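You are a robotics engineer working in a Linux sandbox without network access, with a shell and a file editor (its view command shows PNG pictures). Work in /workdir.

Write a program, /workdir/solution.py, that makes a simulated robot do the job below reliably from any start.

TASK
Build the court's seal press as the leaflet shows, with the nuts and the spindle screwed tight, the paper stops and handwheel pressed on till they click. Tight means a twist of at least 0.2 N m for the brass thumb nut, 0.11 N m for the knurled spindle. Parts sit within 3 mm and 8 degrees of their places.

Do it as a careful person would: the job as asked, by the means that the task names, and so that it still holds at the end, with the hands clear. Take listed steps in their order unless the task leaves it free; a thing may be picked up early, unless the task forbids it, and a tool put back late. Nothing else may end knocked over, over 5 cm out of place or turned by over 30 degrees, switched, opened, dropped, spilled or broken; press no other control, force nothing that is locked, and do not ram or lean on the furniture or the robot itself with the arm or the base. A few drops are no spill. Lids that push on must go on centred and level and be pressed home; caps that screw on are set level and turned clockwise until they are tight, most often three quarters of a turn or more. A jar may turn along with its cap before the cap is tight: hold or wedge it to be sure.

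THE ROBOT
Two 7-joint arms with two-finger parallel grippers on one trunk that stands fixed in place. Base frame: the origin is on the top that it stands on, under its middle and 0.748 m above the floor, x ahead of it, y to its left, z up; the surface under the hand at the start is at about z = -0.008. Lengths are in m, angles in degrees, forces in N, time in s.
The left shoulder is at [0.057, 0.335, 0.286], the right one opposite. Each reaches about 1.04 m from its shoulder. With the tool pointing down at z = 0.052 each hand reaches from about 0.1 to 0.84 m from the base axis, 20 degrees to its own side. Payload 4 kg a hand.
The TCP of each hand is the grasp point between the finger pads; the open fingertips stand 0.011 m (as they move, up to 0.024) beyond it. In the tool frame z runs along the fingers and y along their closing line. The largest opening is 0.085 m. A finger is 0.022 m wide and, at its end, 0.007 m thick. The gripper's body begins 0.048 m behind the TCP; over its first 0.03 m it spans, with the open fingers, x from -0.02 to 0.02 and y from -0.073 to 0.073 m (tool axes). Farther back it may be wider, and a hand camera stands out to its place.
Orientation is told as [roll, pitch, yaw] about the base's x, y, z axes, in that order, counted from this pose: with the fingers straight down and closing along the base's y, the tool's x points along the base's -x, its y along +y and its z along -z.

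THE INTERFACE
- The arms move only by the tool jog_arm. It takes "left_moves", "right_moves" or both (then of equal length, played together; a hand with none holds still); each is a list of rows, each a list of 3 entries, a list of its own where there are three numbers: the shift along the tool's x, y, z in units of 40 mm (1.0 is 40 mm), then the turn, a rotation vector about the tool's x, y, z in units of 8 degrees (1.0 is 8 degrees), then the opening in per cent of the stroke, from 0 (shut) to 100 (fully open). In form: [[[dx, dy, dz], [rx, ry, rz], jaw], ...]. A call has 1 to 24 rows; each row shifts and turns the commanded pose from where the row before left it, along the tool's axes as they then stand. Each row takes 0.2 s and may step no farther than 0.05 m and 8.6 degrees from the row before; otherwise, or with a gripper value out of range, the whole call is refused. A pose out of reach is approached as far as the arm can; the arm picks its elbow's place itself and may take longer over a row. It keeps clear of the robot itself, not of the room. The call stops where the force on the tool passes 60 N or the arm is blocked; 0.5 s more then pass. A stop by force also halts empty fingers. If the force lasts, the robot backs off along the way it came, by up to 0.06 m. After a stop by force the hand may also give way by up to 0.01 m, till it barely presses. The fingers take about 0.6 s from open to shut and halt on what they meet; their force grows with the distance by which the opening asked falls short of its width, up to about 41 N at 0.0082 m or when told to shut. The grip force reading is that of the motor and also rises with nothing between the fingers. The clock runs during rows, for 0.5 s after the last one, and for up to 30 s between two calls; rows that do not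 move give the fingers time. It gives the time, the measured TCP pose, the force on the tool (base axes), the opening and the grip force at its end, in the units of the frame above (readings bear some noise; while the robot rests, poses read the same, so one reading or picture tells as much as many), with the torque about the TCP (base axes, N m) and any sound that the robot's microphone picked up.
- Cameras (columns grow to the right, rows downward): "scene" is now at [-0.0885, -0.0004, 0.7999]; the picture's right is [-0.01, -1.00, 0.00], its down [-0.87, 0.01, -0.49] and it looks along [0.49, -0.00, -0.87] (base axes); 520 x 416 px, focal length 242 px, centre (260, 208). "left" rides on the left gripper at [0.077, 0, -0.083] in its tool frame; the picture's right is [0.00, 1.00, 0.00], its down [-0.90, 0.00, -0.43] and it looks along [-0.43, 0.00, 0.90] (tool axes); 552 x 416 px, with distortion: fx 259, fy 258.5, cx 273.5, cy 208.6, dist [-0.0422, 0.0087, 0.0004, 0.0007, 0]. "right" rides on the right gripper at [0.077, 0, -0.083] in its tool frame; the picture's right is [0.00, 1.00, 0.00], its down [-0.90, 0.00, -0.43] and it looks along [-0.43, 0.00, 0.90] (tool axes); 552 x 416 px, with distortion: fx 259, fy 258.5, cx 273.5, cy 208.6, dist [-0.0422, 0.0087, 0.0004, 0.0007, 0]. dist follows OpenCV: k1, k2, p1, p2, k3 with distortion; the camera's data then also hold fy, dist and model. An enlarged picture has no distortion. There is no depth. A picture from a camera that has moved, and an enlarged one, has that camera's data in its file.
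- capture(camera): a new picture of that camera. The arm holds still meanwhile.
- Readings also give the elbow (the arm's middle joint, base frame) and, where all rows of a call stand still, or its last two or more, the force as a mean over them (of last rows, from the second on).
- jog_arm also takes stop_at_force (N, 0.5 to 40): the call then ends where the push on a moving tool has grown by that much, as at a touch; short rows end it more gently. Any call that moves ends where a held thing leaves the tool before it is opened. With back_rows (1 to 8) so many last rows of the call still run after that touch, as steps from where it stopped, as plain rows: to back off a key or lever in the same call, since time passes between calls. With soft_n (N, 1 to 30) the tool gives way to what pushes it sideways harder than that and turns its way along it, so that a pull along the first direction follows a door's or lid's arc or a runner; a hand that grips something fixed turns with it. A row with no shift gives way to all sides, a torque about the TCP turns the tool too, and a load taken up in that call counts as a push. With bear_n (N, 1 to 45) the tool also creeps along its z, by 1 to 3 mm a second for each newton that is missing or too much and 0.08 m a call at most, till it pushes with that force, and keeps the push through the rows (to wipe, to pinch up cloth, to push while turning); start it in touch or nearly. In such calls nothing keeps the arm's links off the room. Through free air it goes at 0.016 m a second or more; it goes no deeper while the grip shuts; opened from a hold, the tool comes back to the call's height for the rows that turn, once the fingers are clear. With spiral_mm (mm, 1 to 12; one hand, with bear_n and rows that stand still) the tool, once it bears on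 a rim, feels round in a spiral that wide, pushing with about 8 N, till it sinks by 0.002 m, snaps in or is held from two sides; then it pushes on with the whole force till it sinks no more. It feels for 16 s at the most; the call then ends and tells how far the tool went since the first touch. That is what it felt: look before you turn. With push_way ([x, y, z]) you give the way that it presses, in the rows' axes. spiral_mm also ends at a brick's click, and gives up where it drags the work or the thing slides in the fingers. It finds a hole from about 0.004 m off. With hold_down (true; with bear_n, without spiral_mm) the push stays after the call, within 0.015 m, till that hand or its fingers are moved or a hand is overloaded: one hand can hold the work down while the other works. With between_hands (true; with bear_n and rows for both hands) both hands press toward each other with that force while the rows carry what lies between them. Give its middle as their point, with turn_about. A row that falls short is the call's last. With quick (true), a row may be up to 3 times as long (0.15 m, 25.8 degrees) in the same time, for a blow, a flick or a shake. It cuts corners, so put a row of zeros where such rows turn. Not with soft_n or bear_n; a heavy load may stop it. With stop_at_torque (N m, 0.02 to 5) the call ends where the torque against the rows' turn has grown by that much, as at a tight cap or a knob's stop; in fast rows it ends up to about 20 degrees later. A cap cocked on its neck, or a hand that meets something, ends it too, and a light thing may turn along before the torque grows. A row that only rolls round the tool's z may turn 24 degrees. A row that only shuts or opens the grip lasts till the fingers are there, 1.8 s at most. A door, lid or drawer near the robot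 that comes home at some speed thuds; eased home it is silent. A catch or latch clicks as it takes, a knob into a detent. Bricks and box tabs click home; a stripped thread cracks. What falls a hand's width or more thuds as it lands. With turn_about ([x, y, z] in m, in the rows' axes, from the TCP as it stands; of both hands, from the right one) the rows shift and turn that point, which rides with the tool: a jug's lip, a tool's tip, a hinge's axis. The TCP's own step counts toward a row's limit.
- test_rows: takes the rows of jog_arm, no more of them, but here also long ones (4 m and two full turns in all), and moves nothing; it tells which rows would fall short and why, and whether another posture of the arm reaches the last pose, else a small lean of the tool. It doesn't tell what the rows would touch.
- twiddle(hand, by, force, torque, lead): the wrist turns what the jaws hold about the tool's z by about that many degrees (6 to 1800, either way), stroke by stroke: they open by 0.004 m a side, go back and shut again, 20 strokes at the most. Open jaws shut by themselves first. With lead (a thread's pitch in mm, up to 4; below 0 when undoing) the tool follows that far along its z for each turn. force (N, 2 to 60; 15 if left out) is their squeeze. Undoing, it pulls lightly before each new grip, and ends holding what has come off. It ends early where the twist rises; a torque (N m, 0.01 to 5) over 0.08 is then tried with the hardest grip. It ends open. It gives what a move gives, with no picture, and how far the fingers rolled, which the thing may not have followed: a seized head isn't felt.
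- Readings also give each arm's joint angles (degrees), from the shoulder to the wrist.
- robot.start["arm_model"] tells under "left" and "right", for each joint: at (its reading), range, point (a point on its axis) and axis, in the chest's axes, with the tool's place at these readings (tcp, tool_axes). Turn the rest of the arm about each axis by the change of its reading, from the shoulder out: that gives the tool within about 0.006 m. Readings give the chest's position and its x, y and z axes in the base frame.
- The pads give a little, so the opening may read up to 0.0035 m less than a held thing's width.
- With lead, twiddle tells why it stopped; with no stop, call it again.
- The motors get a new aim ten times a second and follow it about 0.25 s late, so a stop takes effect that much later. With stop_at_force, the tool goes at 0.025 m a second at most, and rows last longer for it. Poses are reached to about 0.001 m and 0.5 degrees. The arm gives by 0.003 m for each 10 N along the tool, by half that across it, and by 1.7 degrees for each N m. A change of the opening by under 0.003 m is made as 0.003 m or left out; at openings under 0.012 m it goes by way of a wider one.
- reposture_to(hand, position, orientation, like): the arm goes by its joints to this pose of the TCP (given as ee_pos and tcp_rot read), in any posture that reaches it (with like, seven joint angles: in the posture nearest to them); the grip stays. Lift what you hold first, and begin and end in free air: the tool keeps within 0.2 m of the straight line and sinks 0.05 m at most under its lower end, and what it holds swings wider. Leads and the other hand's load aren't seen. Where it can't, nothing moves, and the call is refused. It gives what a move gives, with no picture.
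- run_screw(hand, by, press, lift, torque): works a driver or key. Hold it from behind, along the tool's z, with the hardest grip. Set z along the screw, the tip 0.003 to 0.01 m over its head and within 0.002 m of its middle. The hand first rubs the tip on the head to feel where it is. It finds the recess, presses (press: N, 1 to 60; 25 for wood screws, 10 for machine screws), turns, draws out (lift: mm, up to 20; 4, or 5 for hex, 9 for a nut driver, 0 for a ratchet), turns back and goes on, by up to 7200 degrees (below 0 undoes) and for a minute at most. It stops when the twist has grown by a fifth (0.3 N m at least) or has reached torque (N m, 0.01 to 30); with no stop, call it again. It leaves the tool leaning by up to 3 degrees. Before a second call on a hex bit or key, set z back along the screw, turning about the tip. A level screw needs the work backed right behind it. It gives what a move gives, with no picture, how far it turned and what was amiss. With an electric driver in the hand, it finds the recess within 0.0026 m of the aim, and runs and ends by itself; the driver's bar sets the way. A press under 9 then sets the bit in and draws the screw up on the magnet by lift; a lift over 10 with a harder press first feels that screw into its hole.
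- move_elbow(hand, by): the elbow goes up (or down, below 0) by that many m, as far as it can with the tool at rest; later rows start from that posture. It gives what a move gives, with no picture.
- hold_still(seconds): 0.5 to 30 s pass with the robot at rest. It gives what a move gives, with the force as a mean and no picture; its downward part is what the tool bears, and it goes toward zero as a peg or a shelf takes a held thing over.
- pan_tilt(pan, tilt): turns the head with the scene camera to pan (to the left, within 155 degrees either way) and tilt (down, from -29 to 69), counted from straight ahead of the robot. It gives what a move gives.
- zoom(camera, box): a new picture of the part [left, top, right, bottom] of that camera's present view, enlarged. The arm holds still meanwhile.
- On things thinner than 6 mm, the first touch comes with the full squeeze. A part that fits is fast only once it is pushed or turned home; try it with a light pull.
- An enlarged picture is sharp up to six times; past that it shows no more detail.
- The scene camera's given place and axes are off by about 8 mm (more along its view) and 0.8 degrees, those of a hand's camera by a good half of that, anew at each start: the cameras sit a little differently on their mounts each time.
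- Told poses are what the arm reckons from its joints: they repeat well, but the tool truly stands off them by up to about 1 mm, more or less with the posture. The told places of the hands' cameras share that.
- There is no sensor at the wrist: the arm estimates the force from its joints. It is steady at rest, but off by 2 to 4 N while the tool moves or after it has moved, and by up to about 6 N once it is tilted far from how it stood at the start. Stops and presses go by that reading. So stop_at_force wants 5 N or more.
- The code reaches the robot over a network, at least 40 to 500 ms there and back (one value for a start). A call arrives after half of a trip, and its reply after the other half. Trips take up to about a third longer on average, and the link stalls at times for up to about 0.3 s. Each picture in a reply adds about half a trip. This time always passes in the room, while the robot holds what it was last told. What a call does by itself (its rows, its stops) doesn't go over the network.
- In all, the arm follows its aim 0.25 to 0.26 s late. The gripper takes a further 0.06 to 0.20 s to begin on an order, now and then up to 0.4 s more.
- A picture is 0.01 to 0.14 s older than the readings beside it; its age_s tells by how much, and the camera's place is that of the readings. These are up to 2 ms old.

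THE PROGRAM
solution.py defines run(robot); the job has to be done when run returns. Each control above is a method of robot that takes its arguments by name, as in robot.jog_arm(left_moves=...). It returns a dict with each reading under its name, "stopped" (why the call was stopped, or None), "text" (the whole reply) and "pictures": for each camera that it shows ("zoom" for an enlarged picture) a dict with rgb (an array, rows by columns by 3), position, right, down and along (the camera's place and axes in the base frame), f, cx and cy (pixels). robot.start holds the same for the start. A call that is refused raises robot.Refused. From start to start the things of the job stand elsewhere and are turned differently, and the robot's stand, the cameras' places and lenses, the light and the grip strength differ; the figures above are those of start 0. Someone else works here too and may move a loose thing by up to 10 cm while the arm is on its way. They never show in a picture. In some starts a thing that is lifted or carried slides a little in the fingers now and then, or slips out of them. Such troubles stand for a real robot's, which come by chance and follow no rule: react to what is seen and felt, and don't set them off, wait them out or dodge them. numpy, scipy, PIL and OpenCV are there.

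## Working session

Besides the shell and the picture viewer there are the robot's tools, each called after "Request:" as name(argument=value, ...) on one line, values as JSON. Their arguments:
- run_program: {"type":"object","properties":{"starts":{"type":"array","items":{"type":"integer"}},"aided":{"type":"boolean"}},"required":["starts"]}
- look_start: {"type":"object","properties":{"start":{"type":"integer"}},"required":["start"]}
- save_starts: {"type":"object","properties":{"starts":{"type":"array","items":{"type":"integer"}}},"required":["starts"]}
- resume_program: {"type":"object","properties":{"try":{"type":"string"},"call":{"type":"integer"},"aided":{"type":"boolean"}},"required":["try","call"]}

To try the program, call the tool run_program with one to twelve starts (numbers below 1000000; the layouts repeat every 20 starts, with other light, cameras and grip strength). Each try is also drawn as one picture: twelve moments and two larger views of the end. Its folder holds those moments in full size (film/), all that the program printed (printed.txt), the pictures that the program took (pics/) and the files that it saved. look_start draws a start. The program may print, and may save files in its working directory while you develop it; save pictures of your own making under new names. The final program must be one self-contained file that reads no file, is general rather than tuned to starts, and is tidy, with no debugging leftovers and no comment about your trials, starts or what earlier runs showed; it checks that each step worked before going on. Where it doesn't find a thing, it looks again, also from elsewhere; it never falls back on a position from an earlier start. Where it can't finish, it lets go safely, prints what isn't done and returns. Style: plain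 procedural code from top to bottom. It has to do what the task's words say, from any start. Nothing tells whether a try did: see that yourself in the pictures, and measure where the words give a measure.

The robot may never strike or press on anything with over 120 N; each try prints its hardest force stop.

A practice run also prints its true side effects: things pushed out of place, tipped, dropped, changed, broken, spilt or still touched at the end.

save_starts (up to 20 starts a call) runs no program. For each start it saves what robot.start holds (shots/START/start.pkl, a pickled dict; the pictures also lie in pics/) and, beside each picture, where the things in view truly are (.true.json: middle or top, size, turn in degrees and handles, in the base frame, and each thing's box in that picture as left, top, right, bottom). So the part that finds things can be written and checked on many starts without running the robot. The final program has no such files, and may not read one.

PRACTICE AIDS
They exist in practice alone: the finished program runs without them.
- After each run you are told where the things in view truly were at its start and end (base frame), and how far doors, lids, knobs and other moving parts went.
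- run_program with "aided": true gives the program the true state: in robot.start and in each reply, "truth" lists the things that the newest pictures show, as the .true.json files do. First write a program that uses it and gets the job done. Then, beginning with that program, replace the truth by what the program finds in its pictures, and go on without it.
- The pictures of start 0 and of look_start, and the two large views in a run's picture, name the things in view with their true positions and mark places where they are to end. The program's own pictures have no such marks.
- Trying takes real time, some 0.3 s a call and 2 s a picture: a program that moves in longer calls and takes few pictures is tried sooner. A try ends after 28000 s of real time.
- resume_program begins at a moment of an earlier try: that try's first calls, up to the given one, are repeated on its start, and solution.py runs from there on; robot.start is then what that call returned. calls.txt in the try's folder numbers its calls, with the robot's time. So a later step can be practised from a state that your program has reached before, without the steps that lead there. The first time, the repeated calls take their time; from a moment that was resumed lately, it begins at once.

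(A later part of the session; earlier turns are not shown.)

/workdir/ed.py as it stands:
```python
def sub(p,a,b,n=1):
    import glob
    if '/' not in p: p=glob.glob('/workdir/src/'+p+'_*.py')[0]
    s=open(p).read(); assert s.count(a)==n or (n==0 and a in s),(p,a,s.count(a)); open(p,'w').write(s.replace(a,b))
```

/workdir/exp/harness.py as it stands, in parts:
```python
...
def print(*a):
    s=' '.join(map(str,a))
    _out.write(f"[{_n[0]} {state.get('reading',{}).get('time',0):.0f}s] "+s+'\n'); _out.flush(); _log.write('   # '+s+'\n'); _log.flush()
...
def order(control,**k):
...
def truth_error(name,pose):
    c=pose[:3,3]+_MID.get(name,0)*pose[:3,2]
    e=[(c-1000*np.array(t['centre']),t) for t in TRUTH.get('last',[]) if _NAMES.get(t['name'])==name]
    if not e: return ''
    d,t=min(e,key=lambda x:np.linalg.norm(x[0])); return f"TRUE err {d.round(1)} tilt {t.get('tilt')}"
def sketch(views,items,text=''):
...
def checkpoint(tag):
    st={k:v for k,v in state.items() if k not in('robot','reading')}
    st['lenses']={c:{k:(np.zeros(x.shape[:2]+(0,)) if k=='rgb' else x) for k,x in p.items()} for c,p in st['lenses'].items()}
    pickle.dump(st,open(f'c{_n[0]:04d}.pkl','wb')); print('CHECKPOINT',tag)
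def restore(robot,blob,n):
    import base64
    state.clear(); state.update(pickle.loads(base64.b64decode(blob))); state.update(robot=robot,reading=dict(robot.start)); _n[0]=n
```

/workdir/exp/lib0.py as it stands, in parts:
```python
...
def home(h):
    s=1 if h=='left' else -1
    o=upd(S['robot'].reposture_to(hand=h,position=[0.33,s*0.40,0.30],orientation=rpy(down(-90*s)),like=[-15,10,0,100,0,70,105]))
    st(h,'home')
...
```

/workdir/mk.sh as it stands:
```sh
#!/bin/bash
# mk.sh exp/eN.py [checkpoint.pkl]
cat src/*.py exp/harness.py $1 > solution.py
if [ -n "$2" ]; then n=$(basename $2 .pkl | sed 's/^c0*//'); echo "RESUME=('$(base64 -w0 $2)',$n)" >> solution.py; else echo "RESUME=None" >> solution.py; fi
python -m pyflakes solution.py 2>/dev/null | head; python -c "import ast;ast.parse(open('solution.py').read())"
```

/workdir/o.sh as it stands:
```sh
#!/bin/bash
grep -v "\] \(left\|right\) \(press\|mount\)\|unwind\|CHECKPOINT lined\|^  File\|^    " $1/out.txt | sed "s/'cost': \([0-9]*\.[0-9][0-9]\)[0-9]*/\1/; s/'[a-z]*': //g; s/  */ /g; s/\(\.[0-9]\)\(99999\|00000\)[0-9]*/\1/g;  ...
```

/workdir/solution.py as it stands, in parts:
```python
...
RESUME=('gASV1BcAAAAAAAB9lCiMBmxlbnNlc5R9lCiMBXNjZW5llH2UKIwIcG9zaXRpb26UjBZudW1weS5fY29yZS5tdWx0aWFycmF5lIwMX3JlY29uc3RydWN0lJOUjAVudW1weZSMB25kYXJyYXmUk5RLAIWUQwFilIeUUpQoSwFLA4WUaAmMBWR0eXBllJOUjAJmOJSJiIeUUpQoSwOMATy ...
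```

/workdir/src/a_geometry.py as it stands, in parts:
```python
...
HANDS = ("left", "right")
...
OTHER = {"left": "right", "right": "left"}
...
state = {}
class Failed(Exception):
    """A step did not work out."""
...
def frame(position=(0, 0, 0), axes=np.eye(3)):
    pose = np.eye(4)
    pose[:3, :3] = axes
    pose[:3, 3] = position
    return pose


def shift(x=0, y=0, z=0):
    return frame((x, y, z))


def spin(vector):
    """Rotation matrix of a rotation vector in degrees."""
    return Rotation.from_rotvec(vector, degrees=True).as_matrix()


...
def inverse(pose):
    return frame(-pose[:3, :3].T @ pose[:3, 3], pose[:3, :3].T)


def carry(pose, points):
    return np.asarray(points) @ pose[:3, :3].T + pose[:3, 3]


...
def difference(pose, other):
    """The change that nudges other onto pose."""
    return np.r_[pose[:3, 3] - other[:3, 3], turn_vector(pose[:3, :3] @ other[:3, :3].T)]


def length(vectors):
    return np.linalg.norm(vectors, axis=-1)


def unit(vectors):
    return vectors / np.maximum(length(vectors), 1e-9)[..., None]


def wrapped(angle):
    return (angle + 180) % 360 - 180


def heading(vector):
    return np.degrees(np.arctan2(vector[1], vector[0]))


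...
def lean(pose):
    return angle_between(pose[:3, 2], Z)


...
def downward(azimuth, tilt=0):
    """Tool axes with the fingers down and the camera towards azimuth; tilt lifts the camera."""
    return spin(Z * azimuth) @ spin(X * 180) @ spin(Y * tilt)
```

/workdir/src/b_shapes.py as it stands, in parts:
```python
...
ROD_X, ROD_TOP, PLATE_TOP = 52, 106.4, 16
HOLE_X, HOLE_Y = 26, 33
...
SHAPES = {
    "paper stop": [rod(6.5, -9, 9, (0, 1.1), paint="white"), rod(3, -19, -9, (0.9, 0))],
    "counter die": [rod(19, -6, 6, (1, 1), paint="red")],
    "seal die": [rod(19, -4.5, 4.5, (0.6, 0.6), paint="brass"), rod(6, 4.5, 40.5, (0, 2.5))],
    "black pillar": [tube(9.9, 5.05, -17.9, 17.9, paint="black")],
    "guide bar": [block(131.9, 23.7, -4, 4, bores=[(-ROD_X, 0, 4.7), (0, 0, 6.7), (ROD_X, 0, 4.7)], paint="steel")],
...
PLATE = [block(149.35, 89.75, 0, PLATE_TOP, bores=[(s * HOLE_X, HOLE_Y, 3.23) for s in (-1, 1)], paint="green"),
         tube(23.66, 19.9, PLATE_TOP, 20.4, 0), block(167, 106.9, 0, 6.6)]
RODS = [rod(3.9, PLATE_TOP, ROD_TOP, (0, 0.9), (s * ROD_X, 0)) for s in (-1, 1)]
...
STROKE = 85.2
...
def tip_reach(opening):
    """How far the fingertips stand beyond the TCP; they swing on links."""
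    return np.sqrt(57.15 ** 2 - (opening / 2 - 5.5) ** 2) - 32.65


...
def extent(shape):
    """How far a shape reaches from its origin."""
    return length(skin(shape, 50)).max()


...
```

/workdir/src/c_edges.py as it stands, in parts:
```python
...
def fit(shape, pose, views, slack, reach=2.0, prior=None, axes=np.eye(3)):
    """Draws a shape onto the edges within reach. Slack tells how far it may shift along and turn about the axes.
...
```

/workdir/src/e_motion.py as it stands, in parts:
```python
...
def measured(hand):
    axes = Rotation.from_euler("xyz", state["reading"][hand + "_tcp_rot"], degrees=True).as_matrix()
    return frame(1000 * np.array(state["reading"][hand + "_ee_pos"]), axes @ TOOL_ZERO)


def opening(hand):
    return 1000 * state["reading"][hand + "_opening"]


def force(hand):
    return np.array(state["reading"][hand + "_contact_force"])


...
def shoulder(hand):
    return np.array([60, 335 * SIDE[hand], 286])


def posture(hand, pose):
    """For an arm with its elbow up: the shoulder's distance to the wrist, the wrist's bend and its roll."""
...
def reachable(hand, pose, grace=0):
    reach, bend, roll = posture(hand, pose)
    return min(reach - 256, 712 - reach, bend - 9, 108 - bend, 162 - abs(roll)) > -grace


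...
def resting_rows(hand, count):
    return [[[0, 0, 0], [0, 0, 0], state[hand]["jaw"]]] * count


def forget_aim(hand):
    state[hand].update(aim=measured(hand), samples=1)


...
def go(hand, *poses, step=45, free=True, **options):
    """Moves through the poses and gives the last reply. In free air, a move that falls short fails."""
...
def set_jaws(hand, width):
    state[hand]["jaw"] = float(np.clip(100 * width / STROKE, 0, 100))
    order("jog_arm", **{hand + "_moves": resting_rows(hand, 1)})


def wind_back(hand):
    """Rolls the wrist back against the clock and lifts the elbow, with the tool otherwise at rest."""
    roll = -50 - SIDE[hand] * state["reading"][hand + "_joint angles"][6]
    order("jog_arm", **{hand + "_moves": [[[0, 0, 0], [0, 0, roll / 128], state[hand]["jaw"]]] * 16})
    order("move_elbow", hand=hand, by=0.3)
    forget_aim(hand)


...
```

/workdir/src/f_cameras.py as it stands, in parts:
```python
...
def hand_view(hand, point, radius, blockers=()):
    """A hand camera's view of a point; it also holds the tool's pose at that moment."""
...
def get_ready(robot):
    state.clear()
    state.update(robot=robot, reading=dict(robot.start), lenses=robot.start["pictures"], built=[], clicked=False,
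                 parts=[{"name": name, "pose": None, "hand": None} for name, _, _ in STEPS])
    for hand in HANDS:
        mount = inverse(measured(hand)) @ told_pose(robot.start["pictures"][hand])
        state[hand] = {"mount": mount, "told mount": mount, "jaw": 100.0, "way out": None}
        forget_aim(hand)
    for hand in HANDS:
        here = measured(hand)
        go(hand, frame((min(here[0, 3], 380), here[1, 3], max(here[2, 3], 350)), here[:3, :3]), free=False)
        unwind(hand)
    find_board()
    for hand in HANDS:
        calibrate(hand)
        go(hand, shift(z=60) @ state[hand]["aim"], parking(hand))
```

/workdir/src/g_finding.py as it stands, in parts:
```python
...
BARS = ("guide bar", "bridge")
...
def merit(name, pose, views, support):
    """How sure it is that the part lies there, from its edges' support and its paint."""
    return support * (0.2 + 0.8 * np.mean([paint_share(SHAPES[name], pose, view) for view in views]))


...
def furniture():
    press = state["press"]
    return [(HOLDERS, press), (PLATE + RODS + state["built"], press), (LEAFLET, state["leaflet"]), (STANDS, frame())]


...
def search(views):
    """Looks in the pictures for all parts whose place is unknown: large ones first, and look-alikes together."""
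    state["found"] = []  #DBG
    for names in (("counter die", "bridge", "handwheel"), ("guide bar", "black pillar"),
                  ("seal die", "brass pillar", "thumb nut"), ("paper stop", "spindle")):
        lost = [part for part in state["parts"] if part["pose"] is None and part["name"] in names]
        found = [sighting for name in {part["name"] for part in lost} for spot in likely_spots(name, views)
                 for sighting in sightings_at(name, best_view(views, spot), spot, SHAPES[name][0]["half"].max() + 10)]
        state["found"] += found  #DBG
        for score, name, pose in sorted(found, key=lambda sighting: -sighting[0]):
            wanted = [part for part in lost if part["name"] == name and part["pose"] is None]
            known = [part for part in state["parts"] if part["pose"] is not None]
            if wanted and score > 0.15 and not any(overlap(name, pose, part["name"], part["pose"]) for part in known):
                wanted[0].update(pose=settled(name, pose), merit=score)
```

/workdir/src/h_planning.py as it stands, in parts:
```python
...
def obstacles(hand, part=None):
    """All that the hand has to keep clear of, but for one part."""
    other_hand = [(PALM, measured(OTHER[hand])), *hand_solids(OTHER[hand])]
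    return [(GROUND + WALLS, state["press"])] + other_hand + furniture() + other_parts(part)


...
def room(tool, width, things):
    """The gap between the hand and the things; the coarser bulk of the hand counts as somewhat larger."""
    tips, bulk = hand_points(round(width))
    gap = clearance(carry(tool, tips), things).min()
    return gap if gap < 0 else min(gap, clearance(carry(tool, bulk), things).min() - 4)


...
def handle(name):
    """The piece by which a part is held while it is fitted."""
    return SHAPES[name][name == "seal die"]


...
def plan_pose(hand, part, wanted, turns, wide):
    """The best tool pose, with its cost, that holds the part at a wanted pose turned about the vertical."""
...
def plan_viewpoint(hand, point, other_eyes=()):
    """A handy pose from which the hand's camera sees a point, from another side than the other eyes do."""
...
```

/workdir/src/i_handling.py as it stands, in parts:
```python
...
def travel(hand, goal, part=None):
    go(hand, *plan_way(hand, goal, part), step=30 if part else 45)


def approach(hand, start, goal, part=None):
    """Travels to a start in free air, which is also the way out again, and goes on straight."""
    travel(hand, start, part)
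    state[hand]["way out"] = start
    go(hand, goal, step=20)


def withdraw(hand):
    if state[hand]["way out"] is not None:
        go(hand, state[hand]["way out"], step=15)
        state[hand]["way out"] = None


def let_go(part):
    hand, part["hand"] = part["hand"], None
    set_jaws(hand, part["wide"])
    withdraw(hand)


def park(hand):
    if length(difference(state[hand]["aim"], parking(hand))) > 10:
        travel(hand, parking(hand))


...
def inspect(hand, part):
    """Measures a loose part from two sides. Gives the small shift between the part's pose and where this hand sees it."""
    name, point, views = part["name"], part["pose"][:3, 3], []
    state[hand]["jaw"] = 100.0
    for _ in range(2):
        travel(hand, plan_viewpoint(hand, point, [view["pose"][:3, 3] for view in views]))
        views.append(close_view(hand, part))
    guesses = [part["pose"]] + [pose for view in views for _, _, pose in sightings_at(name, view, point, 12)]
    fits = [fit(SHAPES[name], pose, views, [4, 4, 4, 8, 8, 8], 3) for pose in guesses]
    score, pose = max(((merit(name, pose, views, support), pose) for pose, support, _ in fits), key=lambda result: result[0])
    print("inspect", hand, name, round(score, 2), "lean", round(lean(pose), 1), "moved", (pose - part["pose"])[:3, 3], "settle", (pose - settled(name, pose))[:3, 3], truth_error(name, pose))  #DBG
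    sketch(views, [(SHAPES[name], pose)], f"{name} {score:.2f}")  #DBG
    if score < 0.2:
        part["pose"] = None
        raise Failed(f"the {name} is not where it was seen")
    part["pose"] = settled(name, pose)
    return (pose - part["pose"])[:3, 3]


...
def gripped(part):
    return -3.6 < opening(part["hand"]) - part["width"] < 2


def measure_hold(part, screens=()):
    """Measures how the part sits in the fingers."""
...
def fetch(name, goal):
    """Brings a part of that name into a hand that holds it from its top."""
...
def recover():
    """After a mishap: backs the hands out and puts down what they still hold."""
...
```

```bash
cd /workdir && ./o.sh runs/020_start0 | cut -c1-200; grep "twiddle\|elbow\|bear" runs/020_start0/log.txt | sed "s/'force.*75}//; s/ M\[.*o=/o=/; s/e=\[.*\] >>//" | cut -c1-400
```

```text
[368 680s] CHECKPOINT spindle
[375 684s] survey 0.63 [-0.73 -0.47 -0.83 0. -0.03 -0.05]
[375 684s] lost thumb nut 0.1 0.17
[379 700s] inspect left spindle 0.25 lean 90.3 moved [0.44 0.98 1.39] settle [0. 0. 1.51] TRUE err [0.1 -0.7 0.5] tilt 90
[379 700s] grasp {1.28, 'left', 'pass on', 11.0, 23.0} [-0.99 0. 0.13 -21.84 0. 22.3 ] tilt 8
[382 709s] last look 0.5 [0.22 0.42 0. -0. 0. 0.98]
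[386 715s] hold 0.46 0.21 [0.15 -0.13 0.42 -0.01 -0.7 -0.07] o 11.1 TRUE err [1. 0.5 0.4] tilt 90
[388 719s] hold 0.61 0.22 [-0.14 0. -0.03 -0. -0.39 -0.04] o 11.1 TRUE err [-0.1 0.5 0.7] tilt 47
[391 727s] passing 0.58 [-1.15 -0.96 -1.29 0.75 0.06 0.06] TRUE err [-1.1 -0.1 -0.6] tilt 47
[397 739s] hold 0.59 0.35 [0.84 -0.06 -0.75 0.07 -0.15 0. ] o 25.9 TRUE err [-1.1 -1.2 -0.6] tilt 47
[400 746s] press right 0.75 [0.04 -0.11 -0.3 -0. 0. -0.07]
[401 746s] hold 0.58 0.36 [-0.3 -0. 0.4 -0.01 0.2 0. ] o 25.9 TRUE err [-0.3 -0.6 -0.8] tilt 0
[403 752s] short right [-0.2 -0.3 10.8 -0. 0.1 0.1] stopped in row 12 (right hand): the force on the tool changed by as much as was asked; the commanded pose now lies on the row's line, as far along a
[403 752s] touch at 116.79 [-1. -0.7 0.7]
[403 752s] CHECKPOINT touch
[406 766s] at 116.39 [0.7 -1.2 0.2] None 90.0
[407 766s] seat spindle 0.65 [0.29 0.52 1.03 -0.3 0.29 -0. ] TRUE err [-1.3 0.1 -1. ] tilt 0
[407 766s] true [0.3 1.3 117.4] seen [0.29 0.52 117.42]
[411 824s] at 116.1 [0.5 -0.9 -0.6] None 720.0
[412 824s] seat spindle 0.67 [-0.41 0.83 -1.36 0.02 0.07 0. ] TRUE err [-1.3 0.1 1.7] tilt 0
[412 824s] true [0.3 1.3 114.4] seen [-0.41 0.83 114.73]
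[416 882s] at 112.0 [-0.1 -0.4 0.4] None 720.0
[417 882s] seat spindle 0.66 [-0.57 0.38 -1.17 0.08 0.02 0. ] TRUE err [-0.3 0.1 1.6] tilt 0
[417 882s] true [0.1 0.3 110.4] seen [-0.57 0.38 110.83]
[421 944s] at 109.19 [0. -0.4 0.6] the twist at the wrist rose to the torque asked for 612.0
[422 944s] seat spindle 0.64 [-0.47 0.6 -1.02 0.04 -0.02 -0. ] TRUE err [-1.3 0.1 1.8] tilt 0
[422 944s] true [0.3 1.3 107.4] seen [-0.47 0.6 108.17]
[425 947s] seat spindle 0.61 [0.39 0.56 1.14 0.35 -0.16 0. ] TRUE err [-1.3 0.1 -1.4] tilt 0
[425 947s] true [0.3 1.3 107.4]
[425 947s] CHECKPOINT handwheel
[432 952s] survey 0.64 [0.07 -0.12 -0.27 0.01 -0.01 -0.06]
[436 963s] inspect right handwheel 0.29 lean 0.9 moved [-0.14 0.26 0.51] settle [0. 0. 0.85] TRUE err [-0.5 -0.5 -0.5] tilt 0
[436 963s] grasp {0.38, 'right', 'ready', 53.4, 65.4} [-0. -0. -1. -0. 0. 16.42] tilt 0
[439 970s] last look 0.4 [-0.14 -0.24 -0.02 0.02 -0.02 -0. ]
[443 976s] hold 0.32 0.24 [0.47 -0.07 -0.64 -0.09 1.08 0. ] o 53.6 TRUE err [-1.2 -1.1 -0.7] tilt 0
[446 981s] press right 0.74 [0.31 -0.29 -0.15 -0. 0. -0.04]
[447 981s] hold 0.37 0.1 [0.33 0.02 -0.59 -0.05 0.7 0. ] o 53.6 TRUE err [-0.1 -0.3 -0. ] tilt 1
[450 999s] at 121.29 [-0.1 -1.9 0.9] False
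[453 1002s] seat handwheel 0.49 [0.69 -1.05 1.88 0.51 0.39 0. ] TRUE err [-0. -0.2 -2.5] tilt 0
[453 1002s] true [-0.2 0. 121.5]
404 t=759.8 twiddle {'by': 90,  | r [331.6  15.8 137.6] [0.0, -0.1, 141.8] F[1.0, -1.2, 0.1]o=38.9 g=0.2 sw=1 q=[52, 29, 1, 102, 0, 49, -89]  fingers rolled: 90.0 / strokes: 2
406 t=765.6 move_elbow {'by': 0.3} | r [331.3  15.8 137.7] [0.1, -0.4, -79.0] F[0.7, -1.2, 0.2]o=38.9 g=0.1 sw=8 q=[42, 30, -14, 102, 10, 50, 40]  right hand out of reach, approached as far as the arm can: row 1
409 t=818.6 twiddle {'by': 720,  | r [332.2  15.5 136.9] [-0.2, -0.2, 100.5] F[0.3, -0.4, 0.7]o=38.5 g=0.0 sw=-15 q=[72, 31, 30, 104, -20, 51, -113]  fingers rolled: 720.0 / strokes: 5
411 t=823.7 move_elbow {'by': 0.3} | r [332.3  15.5 137.4] [-0.1, 0.3, -96.7] F[0.5, -0.9, -0.6]o=38.5 g=0.2 sw=9 q=[41, 30, -14, 102, 9, 49, 23]  right hand out of reach, approached as far as the arm can: row 1
414 t=876.6 twiddle {'by': 720,  | r [331.8  15.6 133.1] [0.4, 0.1, 83.6] F[-0.4, -1.1, 0.5]o=38.5 g=0.2 sw=-20 q=[77, 33, 38, 103, -25, 53, -124]  fingers rolled: 720.0 / strokes: 5
416 t=881.8 move_elbow {'by': 0.3} | r [332.1  15.4 133.3] [-0.2, 0.0, -101.9] F[-0.1, -0.4, 0.4]o=38.5 g=0.1 sw=6 q=[45, 30, -9, 102, 6, 48, 21]  right hand out of reach, approached as far as the arm can: row 1
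419 t=938.9 twiddle {'by': 720,  | r [331.5  15.7 129.7] [0.8, -0.8, 170.6] F[0.2, -0.4, -0.4]o=38.9 g=0.1 sw=-7 q=[62, 30, 15, 102, -10, 50, -51]  fingers rolled: 612.0 / strokes: 6 / stopped: the twist at the wrist rose to the torque asked for
421 t=943.9 move_elbow {'by': 0.3} | r [332.   16.1 130.5] [-0.8, -0.6, -88.1] F[0.0, -0.4, 0.6]o=38.9 g=0.1 sw=8 q=[42, 31, -13, 101, 8, 49, 32]  right hand out of reach, approached as far as the arm can: row 1
450 t=999.2 jog_arm {'right_moves': 10, 'bear_n': 16, 'spiral_mm': 3} | r [330.7  14.9 137. ] [0.3, -1.5, -128.5] F[-0.1, -1.9, 0.9]o=53.6 g=40.6 sw=4 q=[48, 30, -5, 101, 4, 51, -4]  the right tool went since the first touch: [-0.0017, -0.0006, -0.0002] / stopped in row 10 (right hand): it sank and bears again, or is held from two sides; the commanded pose is now the measured one
```

```bash
cd /workdir && grep -h "seat\|slid\|felt\|\] at " runs/018_start{0,5,17}/out.txt | sed 's/  */ /g' | grep -v nut | cut -c1-130 | head -70
```

```text
[77 179s] at 23.88 [0.2 0.3 1.3] True
[80 182s] seat paper stop 0.64 [-0.36 -0.29 -0.09 1. -0.28 0. ] TRUE err [-0. -0.8 -0.9] tilt 1
[116 252s] at 24.59 [-0.9 1.1 1.5] True
[119 255s] seat paper stop 0.63 [ 0.07 0.48 0.15 -0.25 0.15 -0. ] TRUE err [-0.7 -0.4 -0.5] tilt 0
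[143 293s] slid 0.6 [-1.3 0.6 5.6]
[146 297s] seat counter die 0.67 [-0.11 0.34 -0.07 0.1 0.38 -0. ] TRUE err [ 0.1 0.4 -0.4] tilt 0
[170 337s] slid -0.21 [-0.3 -1.3 0.3]
[173 340s] seat seal die 0.72 [-0.49 0.64 0.05 -0.23 -0.08 0. ] TRUE err [-1.4 -1.2 -0.3] tilt 0
[199 393s] slid 0.93 [-2.6 -0.9 0.6]
[202 397s] seat black pillar 0.82 [ 0.04 0.72 0.52 -0.18 -0.19 0. ] TRUE err [-1.7 -0.4 -0.7] tilt 0
[227 444s] slid 0.77 [-3.8 -0.3 2.2]
[230 448s] seat black pillar 0.82 [ 0.26 0.86 0.48 -0.2 -0.16 -0. ] TRUE err [-1.5 -0.6 -0.8] tilt 0
[254 489s] slid 0.71 [-1.5 1.3 1.2]
[257 493s] seat guide bar 0.74 [ 0.11 0.42 0.07 0.03 -0.02 -0.18] TRUE err [-0.5 0.4 -0.7] tilt 0
[281 535s] slid 0.54 [-0.1 -0.6 1.8]
[284 538s] seat brass pillar 0.83 [-0.14 0.53 0.74 -0.18 0.16 -0. ] TRUE err [-0.1 -0.7 -0. ] tilt 0
[338 636s] slid 0.82 [-2.3 1.6 4.9]
[341 640s] seat brass pillar 0.83 [ 0.05 0.15 0.66 -0.05 0.17 0. ] TRUE err [-0.4 0. -0.3] tilt 0
[365 677s] slid -0.21 [-0.1 -0.7 -1.9]
[368 680s] seat bridge 0.73 [-0.46 0.32 0.24 0.1 1.53 -0.18] TRUE err [-1.4 -0.8 -0.6] tilt 0
[398 746s] at 109.64 [-0.4 -1.3 0. ]
[400 778s] at 108.15 [-0.3 -0.3 0. ]
[402 811s] at 107.85 [-0.4 -1. -0.1]
[78 179s] at 24.82 [1. 1.3 1.5] True
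[81 183s] seat paper stop 0.72 [ 0.01 -0.23 0.22 0.03 -0.65 0. ] TRUE err [-0.5 0.2 -1.5] tilt 0
[117 260s] at 25.84 [0.3 1.3 1.9] True
[120 263s] seat paper stop 0.64 [-0.06 0.04 -0.33 0.3 0.04 0. ] TRUE err [-0.2 0.4 -1. ] tilt 0
[144 308s] slid 2.34 [ 0.1 -0.7 7.5]
[145 316s] felt -0.06 [0.2 0.4 0.6]
[148 319s] seat counter die 0.74 [ 0.59 -0.45 0.02 -0.07 -0.01 0. ] TRUE err [-0.3 0.3 -1.1] tilt 0
[172 365s] slid -0.03 [0.9 0.9 0.1]
[175 369s] seat seal die 0.77 [ 0.05 -0.01 0.14 -0.16 -0.08 0. ] TRUE err [-0.5 0.2 -0.6] tilt 0
[200 422s] slid 0.38 [-1. 1.4 0.2]
[203 426s] seat black pillar 0.84 [ 0.05 0.49 0.73 -0.08 -0.11 0. ] TRUE err [-1.3 0.2 -0.8] tilt 0
[228 478s] slid 0.45 [0.8 0.5 2. ]
[231 483s] seat black pillar 0.77 [ 0.14 0.19 0.91 -0.04 -0.11 -0. ] TRUE err [-1. 0.3 -1.2] tilt 0
[255 526s] slid -0.01 [0.4 0.7 1. ]
[258 530s] seat guide bar 0.72 [ 0.13 -0.47 -0.26 0.25 -0.42 0.06] TRUE err [ 1. 0.5 -1.1] tilt 0
[297 605s] slid 0.2 [0.7 1.2 2.2]
[300 609s] seat brass pillar 0.8 [ 0.02 0.3 0.65 -0.08 0.15 0. ] TRUE err [-0.6 0.4 -0.8] tilt 0
[336 683s] slid 0.52 [-1.5 1.9 5. ]
[339 688s] seat brass pillar 0.84 [-0.05 0.03 0.81 -0.05 0.22 0. ] TRUE err [ 0.6 -0.3 -0.7] tilt 0
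[363 731s] slid 0.94 [-0.4 -1.6 1.9]
[366 735s] seat bridge 0.77 [-0.25 -0.17 0.16 -0.13 1.25 -0.27] TRUE err [-0.4 -0.5 -0.6] tilt 0
[398 816s] at 110.1 [0.5 1.2 0.2]
[400 849s] at 109.0 [-0.9 0.9 -0.3]
[402 882s] at 107.71 [ 0.6 0.3 -0.2]
[78 150s] at 25.45 [ 1.2 0.1 -0.8] True
[81 153s] seat paper stop 0.72 [-0.22 -0.03 0.19 0.02 -0.31 0. ] TRUE err [-0.1 -0.1 -0.9] tilt 0
[118 222s] at 24.31 [0.8 0.3 2. ] True
[121 225s] seat paper stop 0.62 [ 0.07 0.35 0.11 -0.18 0.31 -0. ] TRUE err [-0.2 -0.1 -0.1] tilt 0
[145 261s] slid 0.01 [-0.1 -1.9 3.9]
[148 264s] seat counter die 0.74 [ 0.25 -0.22 -0.17 -0.1 -0.03 0. ] TRUE err [ 0.5 -0.4 -0.6] tilt 0
[172 300s] slid -0.03 [1.5 0.4 1. ]
[175 303s] seat seal die 0.69 [-0.36 -0.18 0.42 -0.12 0.11 -0. ] TRUE err [-0.1 -0.4 -0.2] tilt 0
[200 344s] slid 0.09 [1.9 0. 0.5]
[203 348s] seat black pillar 0.78 [-0.29 0.3 0.38 -0.07 0.09 -0. ] TRUE err [ 0. -0.3 0.1] tilt 0
[263 449s] slid 1.03 [ 0. 0.5 -0.9]
[266 453s] seat black pillar 0.82 [-0.61 0.29 0.63 -0.01 0.01 -0. ] TRUE err [-0.8 -0.2 -0.3] tilt 180
[291 492s] slid 0.72 [ 0.7 -0.7 0.7]
[294 496s] seat guide bar 0.71 [-0.36 0.31 -0.14 -0.1 0.31 0.11] TRUE err [-0.2 0.5 -0.5] tilt 0
[318 531s] slid 0.26 [ 0.8 -0.8 -0.2]
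[321 535s] seat brass pillar 0.67 [ 0.1 0.14 0.83 -0.07 0.03 -0. ] TRUE err [ 0. -0.3 -0.3] tilt 0
[345 572s] slid 0.78 [ 1.1 0. -1.1]
[348 576s] seat brass pillar 0.82 [-0.23 0.55 0.65 -0.05 -0.09 -0. ] TRUE err [-0.9 0.6 -0.6] tilt 0
[372 611s] slid 1.14 [-0.8 -1.1 -0.8]
[375 615s] seat bridge 0.76 [-0.69 0.34 0.56 -0.29 1.49 -0.04] TRUE err [-0.6 -0.6 -1.4] tilt 0
[405 676s] at 110.41 [ 0. -1.3 -0.8]
[407 708s] at 109.3 [ 0.2 0.4 -1.2]
[409 740s] at 108.2 [ 0.3 1. -0.4]
```

```bash
cd /workdir && cat > src/j_building.py <<'E'
# ---------------------------------------------------------------- building the press

# The leaflet's order: each part, its place in the press, and its height where it first meets its seat.
STEPS = [("paper stop", (-HOLE_X, HOLE_Y, 25), 35), ("paper stop", (HOLE_X, HOLE_Y, 25), 35),
         ("counter die", (0, 0, 22), 26.4), ("seal die", (0, 0, 32.5), 32.5),
         ("black pillar", (-ROD_X, 0, 34), ROD_TOP + 18), ("black pillar", (ROD_X, 0, 34), ROD_TOP + 18),
         ("guide bar", (0, 0, 56), ROD_TOP + 4),
         ("brass pillar", (-ROD_X, 0, 72), ROD_TOP + 12), ("brass pillar", (ROD_X, 0, 72), ROD_TOP + 12),
         ("bridge", (0, 0, 90), ROD_TOP + 6),
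         ("thumb nut", (-ROD_X, 0, 103.5), ROD_TOP + 7), ("thumb nut", (ROD_X, 0, 103.5), ROD_TOP + 7),
         ("spindle", (0, 0, 107), 130), ("handwheel", (0, 0, 120), 130)]

# How far over its place a part rests before it is pressed or screwed home.
PROUD = {"paper stop": 2, "handwheel": 2, "thumb nut": 8, "spindle": 10.5}
PUSH_FITS = ("paper stop", "handwheel")
# Each thread's pitch, and the twist in N m that it is tightened with.
THREADS = {"thumb nut": (1.25, 0.3), "spindle": (1.75, 0.17)}


def measure_press(hand, screens):
    """Measures the press anew from where the hand is, since the arm's own error changes with its posture."""
    view = hand_view(hand, carry(state["press"], Z * 45), 95, [(state["built"], state["press"]), *screens])
    pose, support, _ = fit(PLATE + RODS, state["press"], [view], [2, 2, 1, 0, 0, 1], 2)
    print("press", hand, round(support, 2), difference(pose, state["press"]))  #DBG
    sketch([view], [(PLATE + RODS, pose)], f"press {support:.2f}")  #DBG
    if support < 0.3:
        raise Failed("the press is not where it was")
    state["press"] = pose


def tool_for(part, x, y, z):
    """The tool's pose that holds the part upright at a place of the press."""
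    now = state[part["hand"]]["aim"] @ part["hold"]
    axes = spin(unit(np.cross(now[:3, 2], Z)) * lean(now)) @ now[:3, :3]
    if part["name"] in BARS:
        axes = spin(Z * wrapped(2 * (heading(state["press"][:3, 0]) - heading(axes[:, 0]))) / 2) @ axes
    return frame(carry(state["press"], (x, y, z)), axes) @ inverse(part["hold"])


def height_of(pose):
    return pose[2, 3] - state["press"][2, 3]


def line_up(part, place, entry):
    """Carries the part to just over its place, and measures the press and the part there."""
    hand, shape, (x, y, z) = part["hand"], SHAPES[part["name"]], place
    turns = (0, 180) if part["name"] in BARS else range(0, 360, 15)
    part["wide"] = part["width"] + 8
    _, tool = plan_pose(hand, part, state["press"] @ shift(x, y, z), turns, part["wide"])
    if tool is None:
        raise Failed(f"there is no room to fit the {part['name']}")
    approach(hand, shift(z=entry - z + 35) @ tool, shift(z=entry - z + 14) @ tool, part)
    measure_press(hand, [(shape, measured(hand) @ part["hold"])])
    measure_hold(part, furniture())
    go(hand, tool_for(part, x, y, entry + 3), step=5)


def lower(part, place):
    """Lowers the part until it rests on its seat, feeling round for the way in where it catches."""
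    name, hand, (x, y, z) = part["name"], part["hand"], place
    rest = z + PROUD.get(name, 0)
    goal = tool_for(part, x, y, rest - (5 if name in PUSH_FITS else 2.5))
    for _ in range(3):
        go(hand, goal, step=3, free=False, stop_at_force=9)
        left = height_of(measured(hand) @ part["hold"]) - rest
        print("slid", round(left, 2), force(hand), state["clicked"])  #DBG
        if left < 1.8 or name == "seal die" or not gripped(part):
            go(hand, shift(z=(measured(hand) - state[hand]["aim"])[2, 3]) @ state[hand]["aim"], free=False)
            return
        order("jog_arm", **{hand + "_moves": resting_rows(hand, 10)}, bear_n=12, spiral_mm=3)
        forget_aim(hand)
        goal = shift(z=rest - 2.5 - height_of(measured(hand) @ part["hold"])) @ measured(hand)
    raise Failed(f"the {name} does not go down")


def twist(hand, name, angle):
    """Turns a threaded part clockwise and leaves the fingers open round it. Tells whether it came up tight."""
    pitch, torque = THREADS[name]
    reply = order("twiddle", hand=hand, by=angle, force=20, torque=torque, lead=pitch)
    state[hand]["jaw"] = min(100 * max(opening(hand), 2 * handle(name)["half"][1] + 10) / STROKE, 100)
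    wind_back(hand)
    print("twist", reply.get("fingers rolled"), reply["stopped"])  #DBG
    return "torque asked for" in (reply["stopped"] or "")


def put_on(part, place, entry):
    """Sets a held part on its seat and lets go; a threaded one is started on its thread first."""
    line_up(part, place, entry)
    state["clicked"] = False
    lower(part, place)
    if part["name"] in THREADS and gripped(part):
        twist(part["hand"], part["name"], 90)
        part["wide"] = opening(part["hand"])
        state[part["hand"]]["way out"] = shift(z=35) @ measured(part["hand"])
    let_go(part)


def on_seat(hand, name, place):
    """The pose in which the hand's camera sees the part on its seat, be it home or still proud."""
    press, shape = state["press"], SHAPES[name]
    screens = [(RODS, press), (PLATE + state["built"], shift(z=-1) @ press)]
    view = hand_view(hand, carry(press, place), extent(shape) + 12, screens)
    fits = [fit(shape, press @ shift(*place) @ shift(z=rise), [view], [1, 1, 2, 2, 2, 1], 2)
            for rise in np.arange(0, PROUD.get(name, 0) + 1, 2.6)]
    pose, support, _ = max(fits, key=lambda result: result[1])
    error = difference(pose, press @ shift(*place))
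    print("seat", name, round(support, 2), round(merit(name, pose, [view], support), 2), error, truth_error(name, pose))  #DBG
    sketch([view], [(shape, pose)], f"seat {support:.2f}")  #DBG
    if support < 0.33 or length(error[:2]) > 2.5 or length(error[3:]) > 6 or error[2] > PROUD.get(name, 0) + 2.5:
        raise Failed(f"the {name} is not on its seat")
    return pose


def reach_over(hand, name, pose, depth, width):
    """Brings the upright hand down along a seated part's axis, until its fingertips are depth below the part's top."""
    top = max(solid["middle"][2] + solid["half"][2] for solid in (SHAPES[name] if depth < 0 else [handle(name)]))
    point = carry(pose, Z * top) + Z * (tip_reach(width) - depth)
    things, now = obstacles(hand), heading(state[hand]["aim"][:3, 0])
    for swing in sorted(range(-180, 180, 15), key=abs):
        tool = frame(point, downward(now + swing))
        if reachable(hand, tool) and room(shift(z=-3) @ tool, state[hand]["jaw"] * STROKE / 100, things) > 0:
            return tool
    raise Failed(f"there is no room for the hand at the {name}")


def press_home(hand, name, place):
    """Pushes on a seated part with the shut fingertips, harder each time, until it clicks."""
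    pose = on_seat(hand, name, place)
    if state["clicked"]:
        return
    set_jaws(hand, 0)
    tool = reach_over(hand, name, pose, -3, 0)
    approach(hand, shift(z=40) @ tool, tool)
    for push, step in ((20, 1), (30, 1), (40, 1), (40, 2.5)):
        if not state["clicked"]:
            go(hand, tool, free=False)
            go(hand, shift(z=-26) @ tool, step=step * 1.1, free=False, stop_at_force=push)
            print("pushed", push, (measured(hand) - tool)[:3, 3], force(hand), state["clicked"])  #DBG
    withdraw(hand)
    set_jaws(hand, STROKE)
    on_seat(hand, name, place)
    if not state["clicked"]:
        raise Failed(f"the {name} does not click")


def screw_home(hand, name, place):
    """Turns a started part until it is tight on its seat, following it down by eye."""
    pose = on_seat(hand, name, place)
    width = 2 * handle(name)["half"][1]
    state[hand]["jaw"] = 100 * (width + 12) / STROKE
    tool = reach_over(hand, name, pose, 9, width)
    approach(hand, shift(z=35) @ tool, tool)
    for _ in range(6):
        tight = twist(hand, name, 720)
        state[hand]["way out"] = shift(z=40) @ measured(hand)
        pose = on_seat(hand, name, place)
        if tight and height_of(pose) < place[2] + 2.2:
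            withdraw(hand)
            return
        go(hand, reach_over(hand, name, pose, 9, width), step=3)
    raise Failed(f"the {name} does not come tight on its seat")


def found_on_seat(name, place):
    """Looks whether a part that has gone astray is on its seat after all. Gives the hand that sees it there."""
    point = carry(state["press"], place)
    hand = min(HANDS, key=lambda hand: length(point - shoulder(hand)))
    park(OTHER[hand])
    state[hand]["jaw"] = 100.0
    travel(hand, plan_viewpoint(hand, point + Z * 15))
    try:
        on_seat(hand, name, place)
    except Failed:
        return None
    return hand


def build_in(name, place, entry):
    """Fits one part; after a mishap, goes on from wherever the part then is."""
    part = None
    for _ in range(8):
        try:
            recover()
            hand = found_on_seat(name, place) if part and part["pose"] is None else None
            if hand is None:
                part = None
                part = fetch(name, carry(state["press"], place))
                hand = part["hand"]
                put_on(part, place, entry)
            finish = screw_home if name in THREADS else press_home if name in PUSH_FITS else on_seat
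            finish(hand, name, place)
            state["parts"] = [other for other in state["parts"] if other is not part]
            state["built"] += [solid | {"middle": solid["middle"] + place} for solid in SHAPES[name]]
            return
        except (Failed, state["robot"].Refused) as trouble:
            print(f"Trying the {name} again: {trouble}.")
    raise Failed(f"the {name} could not be fitted")


def stand_clear():
    """Puts down what the hands still hold and takes them away from the work, as far as that is possible."""
    for action in (recover, lambda: park("left"), lambda: park("right")):
        try:
            action()
        except (Failed, state["robot"].Refused) as trouble:
            print(f"While standing clear: {trouble}.")


def run(robot):
    to_do = list(STEPS)
    try:
        if RESUME: restore(robot, *RESUME); to_do = to_do[-len(state["parts"]):]  #DBG
        else:  #DBG
            get_ready(robot)  #UNINDENT
        while to_do:
            checkpoint(to_do[0][0])  #DBG
            build_in(*to_do[0])
            to_do.pop(0)
    except (Failed, robot.Refused) as trouble:
        print(f"Giving up: {trouble}.")
    except Exception: print(traceback.format_exc())  #DBG
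    if "leaflet" in state:
        stand_clear()
    print("Not fitted: " + ", ".join(name for name, _, _ in to_do) + "." if to_do else "The seal press is built.")


E
python - <<'E'
from ed import sub
sub('f','built=[], clicked=False,','built=[], mirages=[], clicked=False,')
sub('i','''    if score < 0.2:
        part["pose"] = None
''','''    if score < 0.17:
        part["pose"] = None
        state["mirages"].append((name, point))
''')
sub('g','''        state["found"] += found  #DBG
''','''        found = [(score * 0.6 ** sum(name == mirage and length(pose[:3, 3] - point) < 15 for mirage, point in state["mirages"]),
                  name, pose) for score, name, pose in found]
        state["found"] += found  #DBG
''')
sub('exp/harness.py',"state.update(robot=robot,reading=dict(robot.start));","state.update(robot=robot,reading=dict(robot.start)); state.setdefault('mirages',[]);")
E
echo > exp/none.py; ./mk.sh exp/none.py runs/018_start0/c0368.pkl; grep -h "inspect" runs/01[5-9]*/out.txt | sed 's/.*inspect [a-z]* //; s/ lean.*//' | sort | awk '{v=$NF; $NF=""; a[$0]=a[$0]" "v} END{for(k in a) print k,a[k]}'
```

```text
counter die   0.37 0.48 0.5 0.53 0.53 0.59
thumb nut   0.08 0.24 0.24 0.25 0.34 0.34 0.39
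guide bar   0.38 0.63 0.64 0.7
paper stop   0.28 0.34 0.34 0.34 0.34 0.34 0.36 0.37 0.38 0.39 0.39 0.42 0.48 0.48 0.49 0.51
bridge   0.21 0.28 0.35 0.47
black pillar   0.33 0.35 0.37 0.41 0.42 0.44 0.45 0.49 0.55
seal die   0.41 0.46 0.59 0.6 0.63
brass pillar   0.31 0.32 0.33 0.35 0.42 0.44 0.46 0.49 0.54 0.64
```

Request:
resume_program(try="018_start0", call=368, aided=true)

```text
start 0: the program ran to its end; ended at 1678 s after 286 calls; force stops 0; side effects: none; picture: runs/021_start0/film.png
truly, at the start (base frame, m): red counter die middle [0.275, 0.122, 0.008], turned 74.0 degrees; brass seal die middle [0.287, -0.15, 0.024], turned -83.0 degrees; steel guide bar middle [0.413, 0.218, 0.014], turned -83.0 degrees; green bridge middle [0.466, -0.147, 0.017], turned 101.0 degrees; long black pillar middle [0.238, 0.329, 0.02], turned 89.0 degrees; short brass pillar middle [0.413, 0.045, 0.014], turned -18.0 degrees; long black pillar middle [0.446, -0.279, 0.02], turned 117.0 degrees; short brass pillar middle [0.395, -0.206, 0.014], turned 174.0 degrees; brass thumb nut middle [0.387, 0.367, 0.002], turned 112.0 degrees; white paper stop middle [0.437, 0.296, 0.008], turned -84.0 degrees; brass thumb nut middle [0.351, -0.223, 0.009], turned 174.0 degrees; white paper stop middle [0.344, -0.345, -0.002], turned 77.0 degrees; knurled spindle middle [0.371, 0.174, 0.015], turned 32.0 degrees; black handwheel middle [0.369, -0.125, 0.01], turned -83.0 degrees; seal press leaflet middle [0.585, 0.047, 0.125], turned -83.0 degrees; seal press base middle [0.332, 0.017, 0.055], turned -83.0 degrees
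truly, at the end (base frame, m): red counter die middle [0.332, 0.016, 0.024], turned 39.0 degrees; brass seal die middle [0.333, 0.017, 0.052], turned -76.0 degrees; steel guide bar middle [0.332, 0.016, 0.058], turned -83.0 degrees; green bridge middle [0.332, 0.016, 0.093], turned 96.0 degrees; long black pillar middle [0.326, 0.068, 0.036], turned 64.0 degrees; short brass pillar middle [0.326, 0.068, 0.074], turned -12.0 degrees; long black pillar middle [0.339, -0.036, 0.036], turned 152.0 degrees; brass thumb nut middle [0.338, -0.035, 0.105], turned -53.0 degrees; white paper stop middle [0.362, 0.046, 0.022], turned 172.0 degrees; brass thumb nut middle [0.326, 0.068, 0.105], turned -162.0 degrees; white paper stop middle [0.368, -0.006, 0.022], turned -3.0 degrees; knurled spindle middle [0.332, 0.016, 0.101], turned -21.0 degrees; black handwheel middle [0.332, 0.016, 0.123], turned -92.0 degrees; seal press leaflet middle [0.585, 0.047, 0.125], turned -83.0 degrees
```

```bash
cd /workdir && ./o.sh runs/021_start0 | grep -v "hold\|last look\|survey" | cut -c1-150
```

```text
[368 680s] CHECKPOINT thumb nut
[375 684s] lost thumb nut 0.1 0.17
[379 698s] inspect left thumb nut 0.04 lean 129.0 moved [-0.3 5.41 -10.62] settle [0. 0. 0.] TRUE err [-211.3 -64.4 1.9] tilt 22
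[379 698s] Trying the thumb nut again: the thumb nut is not where it was seen.
[390 717s] inspect left thumb nut 0.09 lean 72.2 moved [-12.66 1.17 0.21] settle [0. 0. -1.46] TRUE err [-59.9 -16.8 10.2] tilt 22
[390 717s] Trying the thumb nut again: the thumb nut is not where it was seen.
[401 737s] inspect right thumb nut 0.35 lean 2.1 moved [-0.44 0.61 0.79] settle [0. 0. 0.84] TRUE err [-1.2 -0.1 -0.2] tilt 0
[401 737s] grasp {0.52, 'right', 'ready', 26.5, 38.5} [-0. 0. -1. 0. 0. 21.07] tilt 0
[411 756s] press right 0.71 [-0.16 -0.18 -0.03 0. 0. 0.02]
[414 761s] slid -0.41 [0.3 -0.2 2.5] False
[418 775s] twist 90.0 None
[421 778s] seat thumb nut 0.54 0.47 [-0.04 1.02 9.01 0.03 0.43 -0. ] TRUE err [-0.8 0.7 1.4] tilt 0
[426 837s] twist 720.0 None
[427 837s] seat thumb nut 0.59 0.47 [0.3 1.12 5.88 0.46 0.37 -0. ] TRUE err [-0.4 0.8 1.3] tilt 0
[431 894s] twist 720.0 None
[432 894s] seat thumb nut 0.6 0.47 [0.36 1.07 3.7 0.62 0.3 -0. ] TRUE err [-0.4 0.7 1.1] tilt 0
[436 968s] twist 690.0 None
[437 968s] seat thumb nut 0.56 0.41 [0.06 1.38 1.65 0.13 0.17 -0. ] TRUE err [-0.7 1. 1.1] tilt 0
[441 987s] twist 1.0 the twist at the wrist rose to the torque asked for
[442 987s] seat thumb nut 0.53 0.31 [-0.26 0.98 0.76 -0.56 0.71 -0. ] TRUE err [-1. 0.6 0.2] tilt 0
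[443 989s] CHECKPOINT thumb nut
[454 1004s] inspect left thumb nut 0.27 lean 22.5 moved [0.52 0.79 1.46] settle [0. 0. 0.98] TRUE err [0.9 0.2 0.3] tilt 22
[454 1004s] grasp {0.53, 'left', 'ready', 26.5, 38.5} [0. 0. -1. -0. 0. 21.07] tilt 22
[465 1026s] press left 0.72 [0.84 0.82 0.47 -0. 0. 0.05]
[466 1026s] Trying the thumb nut again: the thumb nut has slipped.
[470 1035s] short left [0.4 -0.2 8.2 0.1 -0.2 -0.1] stopped in row 5 (left hand): the force on the tool changed by as much as was asked; the commanded
[483 1053s] inspect left thumb nut 0.37 lean 1.4 moved [0.64 -0.11 -6.66] settle [0. 0. 1.25] TRUE err [0.5 0.6 0.6] tilt 0
[483 1053s] grasp {0.35, 'left', 'ready', 26.5, 38.5} [0. 0. -1. 0. 0. 21.07] tilt 0
[493 1071s] press left 0.74 [-0.06 -0.13 0.12 -0. 0. 0.01]
[496 1075s] slid 0.15 [-2. 1.4 7.9] False
[500 1089s] twist 90.0 None
[503 1091s] seat thumb nut 0.56 0.26 [0.99 -0.02 9.1 -0.41 -0.02 -0. ] TRUE err [1.5 0.1 2.1] tilt 0
[508 1150s] twist 720.0 None
[509 1150s] seat thumb nut 0.55 0.26 [0.66 -0.75 6.26 -0.44 -0.76 -0. ] TRUE err [1.2 -0.6 2.3] tilt 0
[513 1206s] twist 720.0 None
[514 1206s] seat thumb nut 0.56 0.29 [0.46 -0.68 3.41 -0.65 -0.33 0. ] TRUE err [1. -0.6 1.4] tilt 0
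[518 1269s] twist 629.0 the twist at the wrist rose to the torque asked for
[519 1269s] seat thumb nut 0.56 0.24 [0.89 -0.5 1.34 -0.15 -0.92 -0. ] TRUE err [1.4 -0.4 1.3] tilt 0
[520 1271s] CHECKPOINT spindle
[531 1287s] inspect left spindle 0.3 lean 89.8 moved [0.23 1.23 1.14] settle [0. 0. 0.7] TRUE err [-0.1 0.5 0.2] tilt 90
[531 1287s] grasp {1.28, 'left', 'pass on', 11.0, 23.0} [-0.99 -0. 0.13 -21.84 -0. 22.3 ] tilt 8
[537 1301s] short left [-0.6 0.1 -12. 0.3 -0.1 -0. ] stopped in row 5 (left hand): the held thing left the tool; the commanded pose is now the measure
[537 1301s] Trying the spindle again: the left hand fell short: stopped in row 5 (left hand): the held thing left the tool; the commanded pose is now 
[550 1321s] inspect left spindle 0.3 lean 73.6 moved [-2.46 -0.85 2.2 ] settle [0. 0. 0.76] TRUE err [0.2 0.2 0.7] tilt 73
[550 1321s] grasp {4.26, 'left', 'lay down', 26.0, 38.0} [-0.97 0. -0.26 0. 0. 12.01] tilt 1
[560 1346s] short left [0. -0.2 1.8 -0.1 -0.2 0.2] stopped in row 7 (left hand): the force on the tool changed by as much as was asked; the commanded 
[566 1358s] inspect left spindle 0.27 lean 89.9 moved [0.13 0.02 0.33] settle [0. 0. 0.33] TRUE err [0.2 -0.1 -0.2] tilt 90
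[566 1358s] grasp {1.41, 'left', 'pass on', 11.0, 23.0} [-1. -0. -0. -24. 0. 12.54] tilt 0
[579 1388s] passing 0.56 [-0.97 -0.5 -1.36 1.67 -0.08 -0.08] TRUE err [-0.8 -0.1 -0.9] tilt 50
[588 1407s] press right 0.75 [-0.57 -0.95 -0.5 0. 0. -0.11]
[591 1412s] slid -0.62 [-1.1 -1.3 3.3] False
[595 1426s] twist 90.0 None
[598 1429s] seat spindle 0.66 0.46 [0.26 0.31 9.7 0.08 -0.47 0. ] TRUE err [-0. -0.9 -0.3] tilt 0
[603 1489s] twist 720.0 None
[604 1489s] seat spindle 0.68 0.45 [0.09 0.63 6.58 0.05 -0.2 0. ] TRUE err [-0.2 -0.6 0.6] tilt 0
[608 1546s] twist 720.0 None
[609 1546s] seat spindle 0.66 0.42 [0.24 0.46 3.2 0.06 -0.11 0. ] TRUE err [-0.1 0.2 0.2] tilt 0
[613 1608s] twist 611.0 the twist at the wrist rose to the torque asked for
[614 1608s] seat spindle 0.66 0.41 [0.14 0.87 0.67 -0.19 -0.06 -0. ] TRUE err [-0.2 0.6 0.7] tilt 0
[615 1611s] CHECKPOINT handwheel
[626 1626s] inspect right handwheel 0.28 lean 0.6 moved [-0.43 0.14 -0.01] settle [0. 0. -0.02] TRUE err [-0.8 -0.6 -1. ] tilt 0
[626 1626s] grasp {0.38, 'right', 'ready', 53.4, 65.4} [0. 0. -1. 0. 0. 16.42] tilt 0
[636 1644s] press right 0.75 [-0.12 -0.14 -0.07 0. 0. -0.03]
[639 1649s] slid -1.5 [-2.2 -1.6 8.1] False
[643 1653s] seat handwheel 0.49 0.27 [0.5 0.32 1.51 0.78 -1.16 0. ] TRUE err [0. -0.1 0.4] tilt 0
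[648 1664s] short right [0.4 0.5 21.1 -0. -0.2 0.1] stopped in row 15 (right hand): the force on the tool changed by as much as was asked; the command
[648 1664s] pushed 20 [0.44 0.49 -4.87] [-1.3 -0.4 2.5] False
[650 1670s] short right [-0.1 0.1 19.7 0.1 -0.1 -0.2] stopped in row 20 (right hand): the force on the tool changed by as much as was asked; the comma
[650 1670s] pushed 30 [-0.06 0.09 -6.27] [-0.8 -0.8 2.5] True
[653 1673s] seat handwheel 0.52 0.23 [0.38 0.32 0.1 0.78 -0.92 -0. ] TRUE err [-0.1 -0.1 0. ] tilt 0
[654 1678s] The seal press is built.
```

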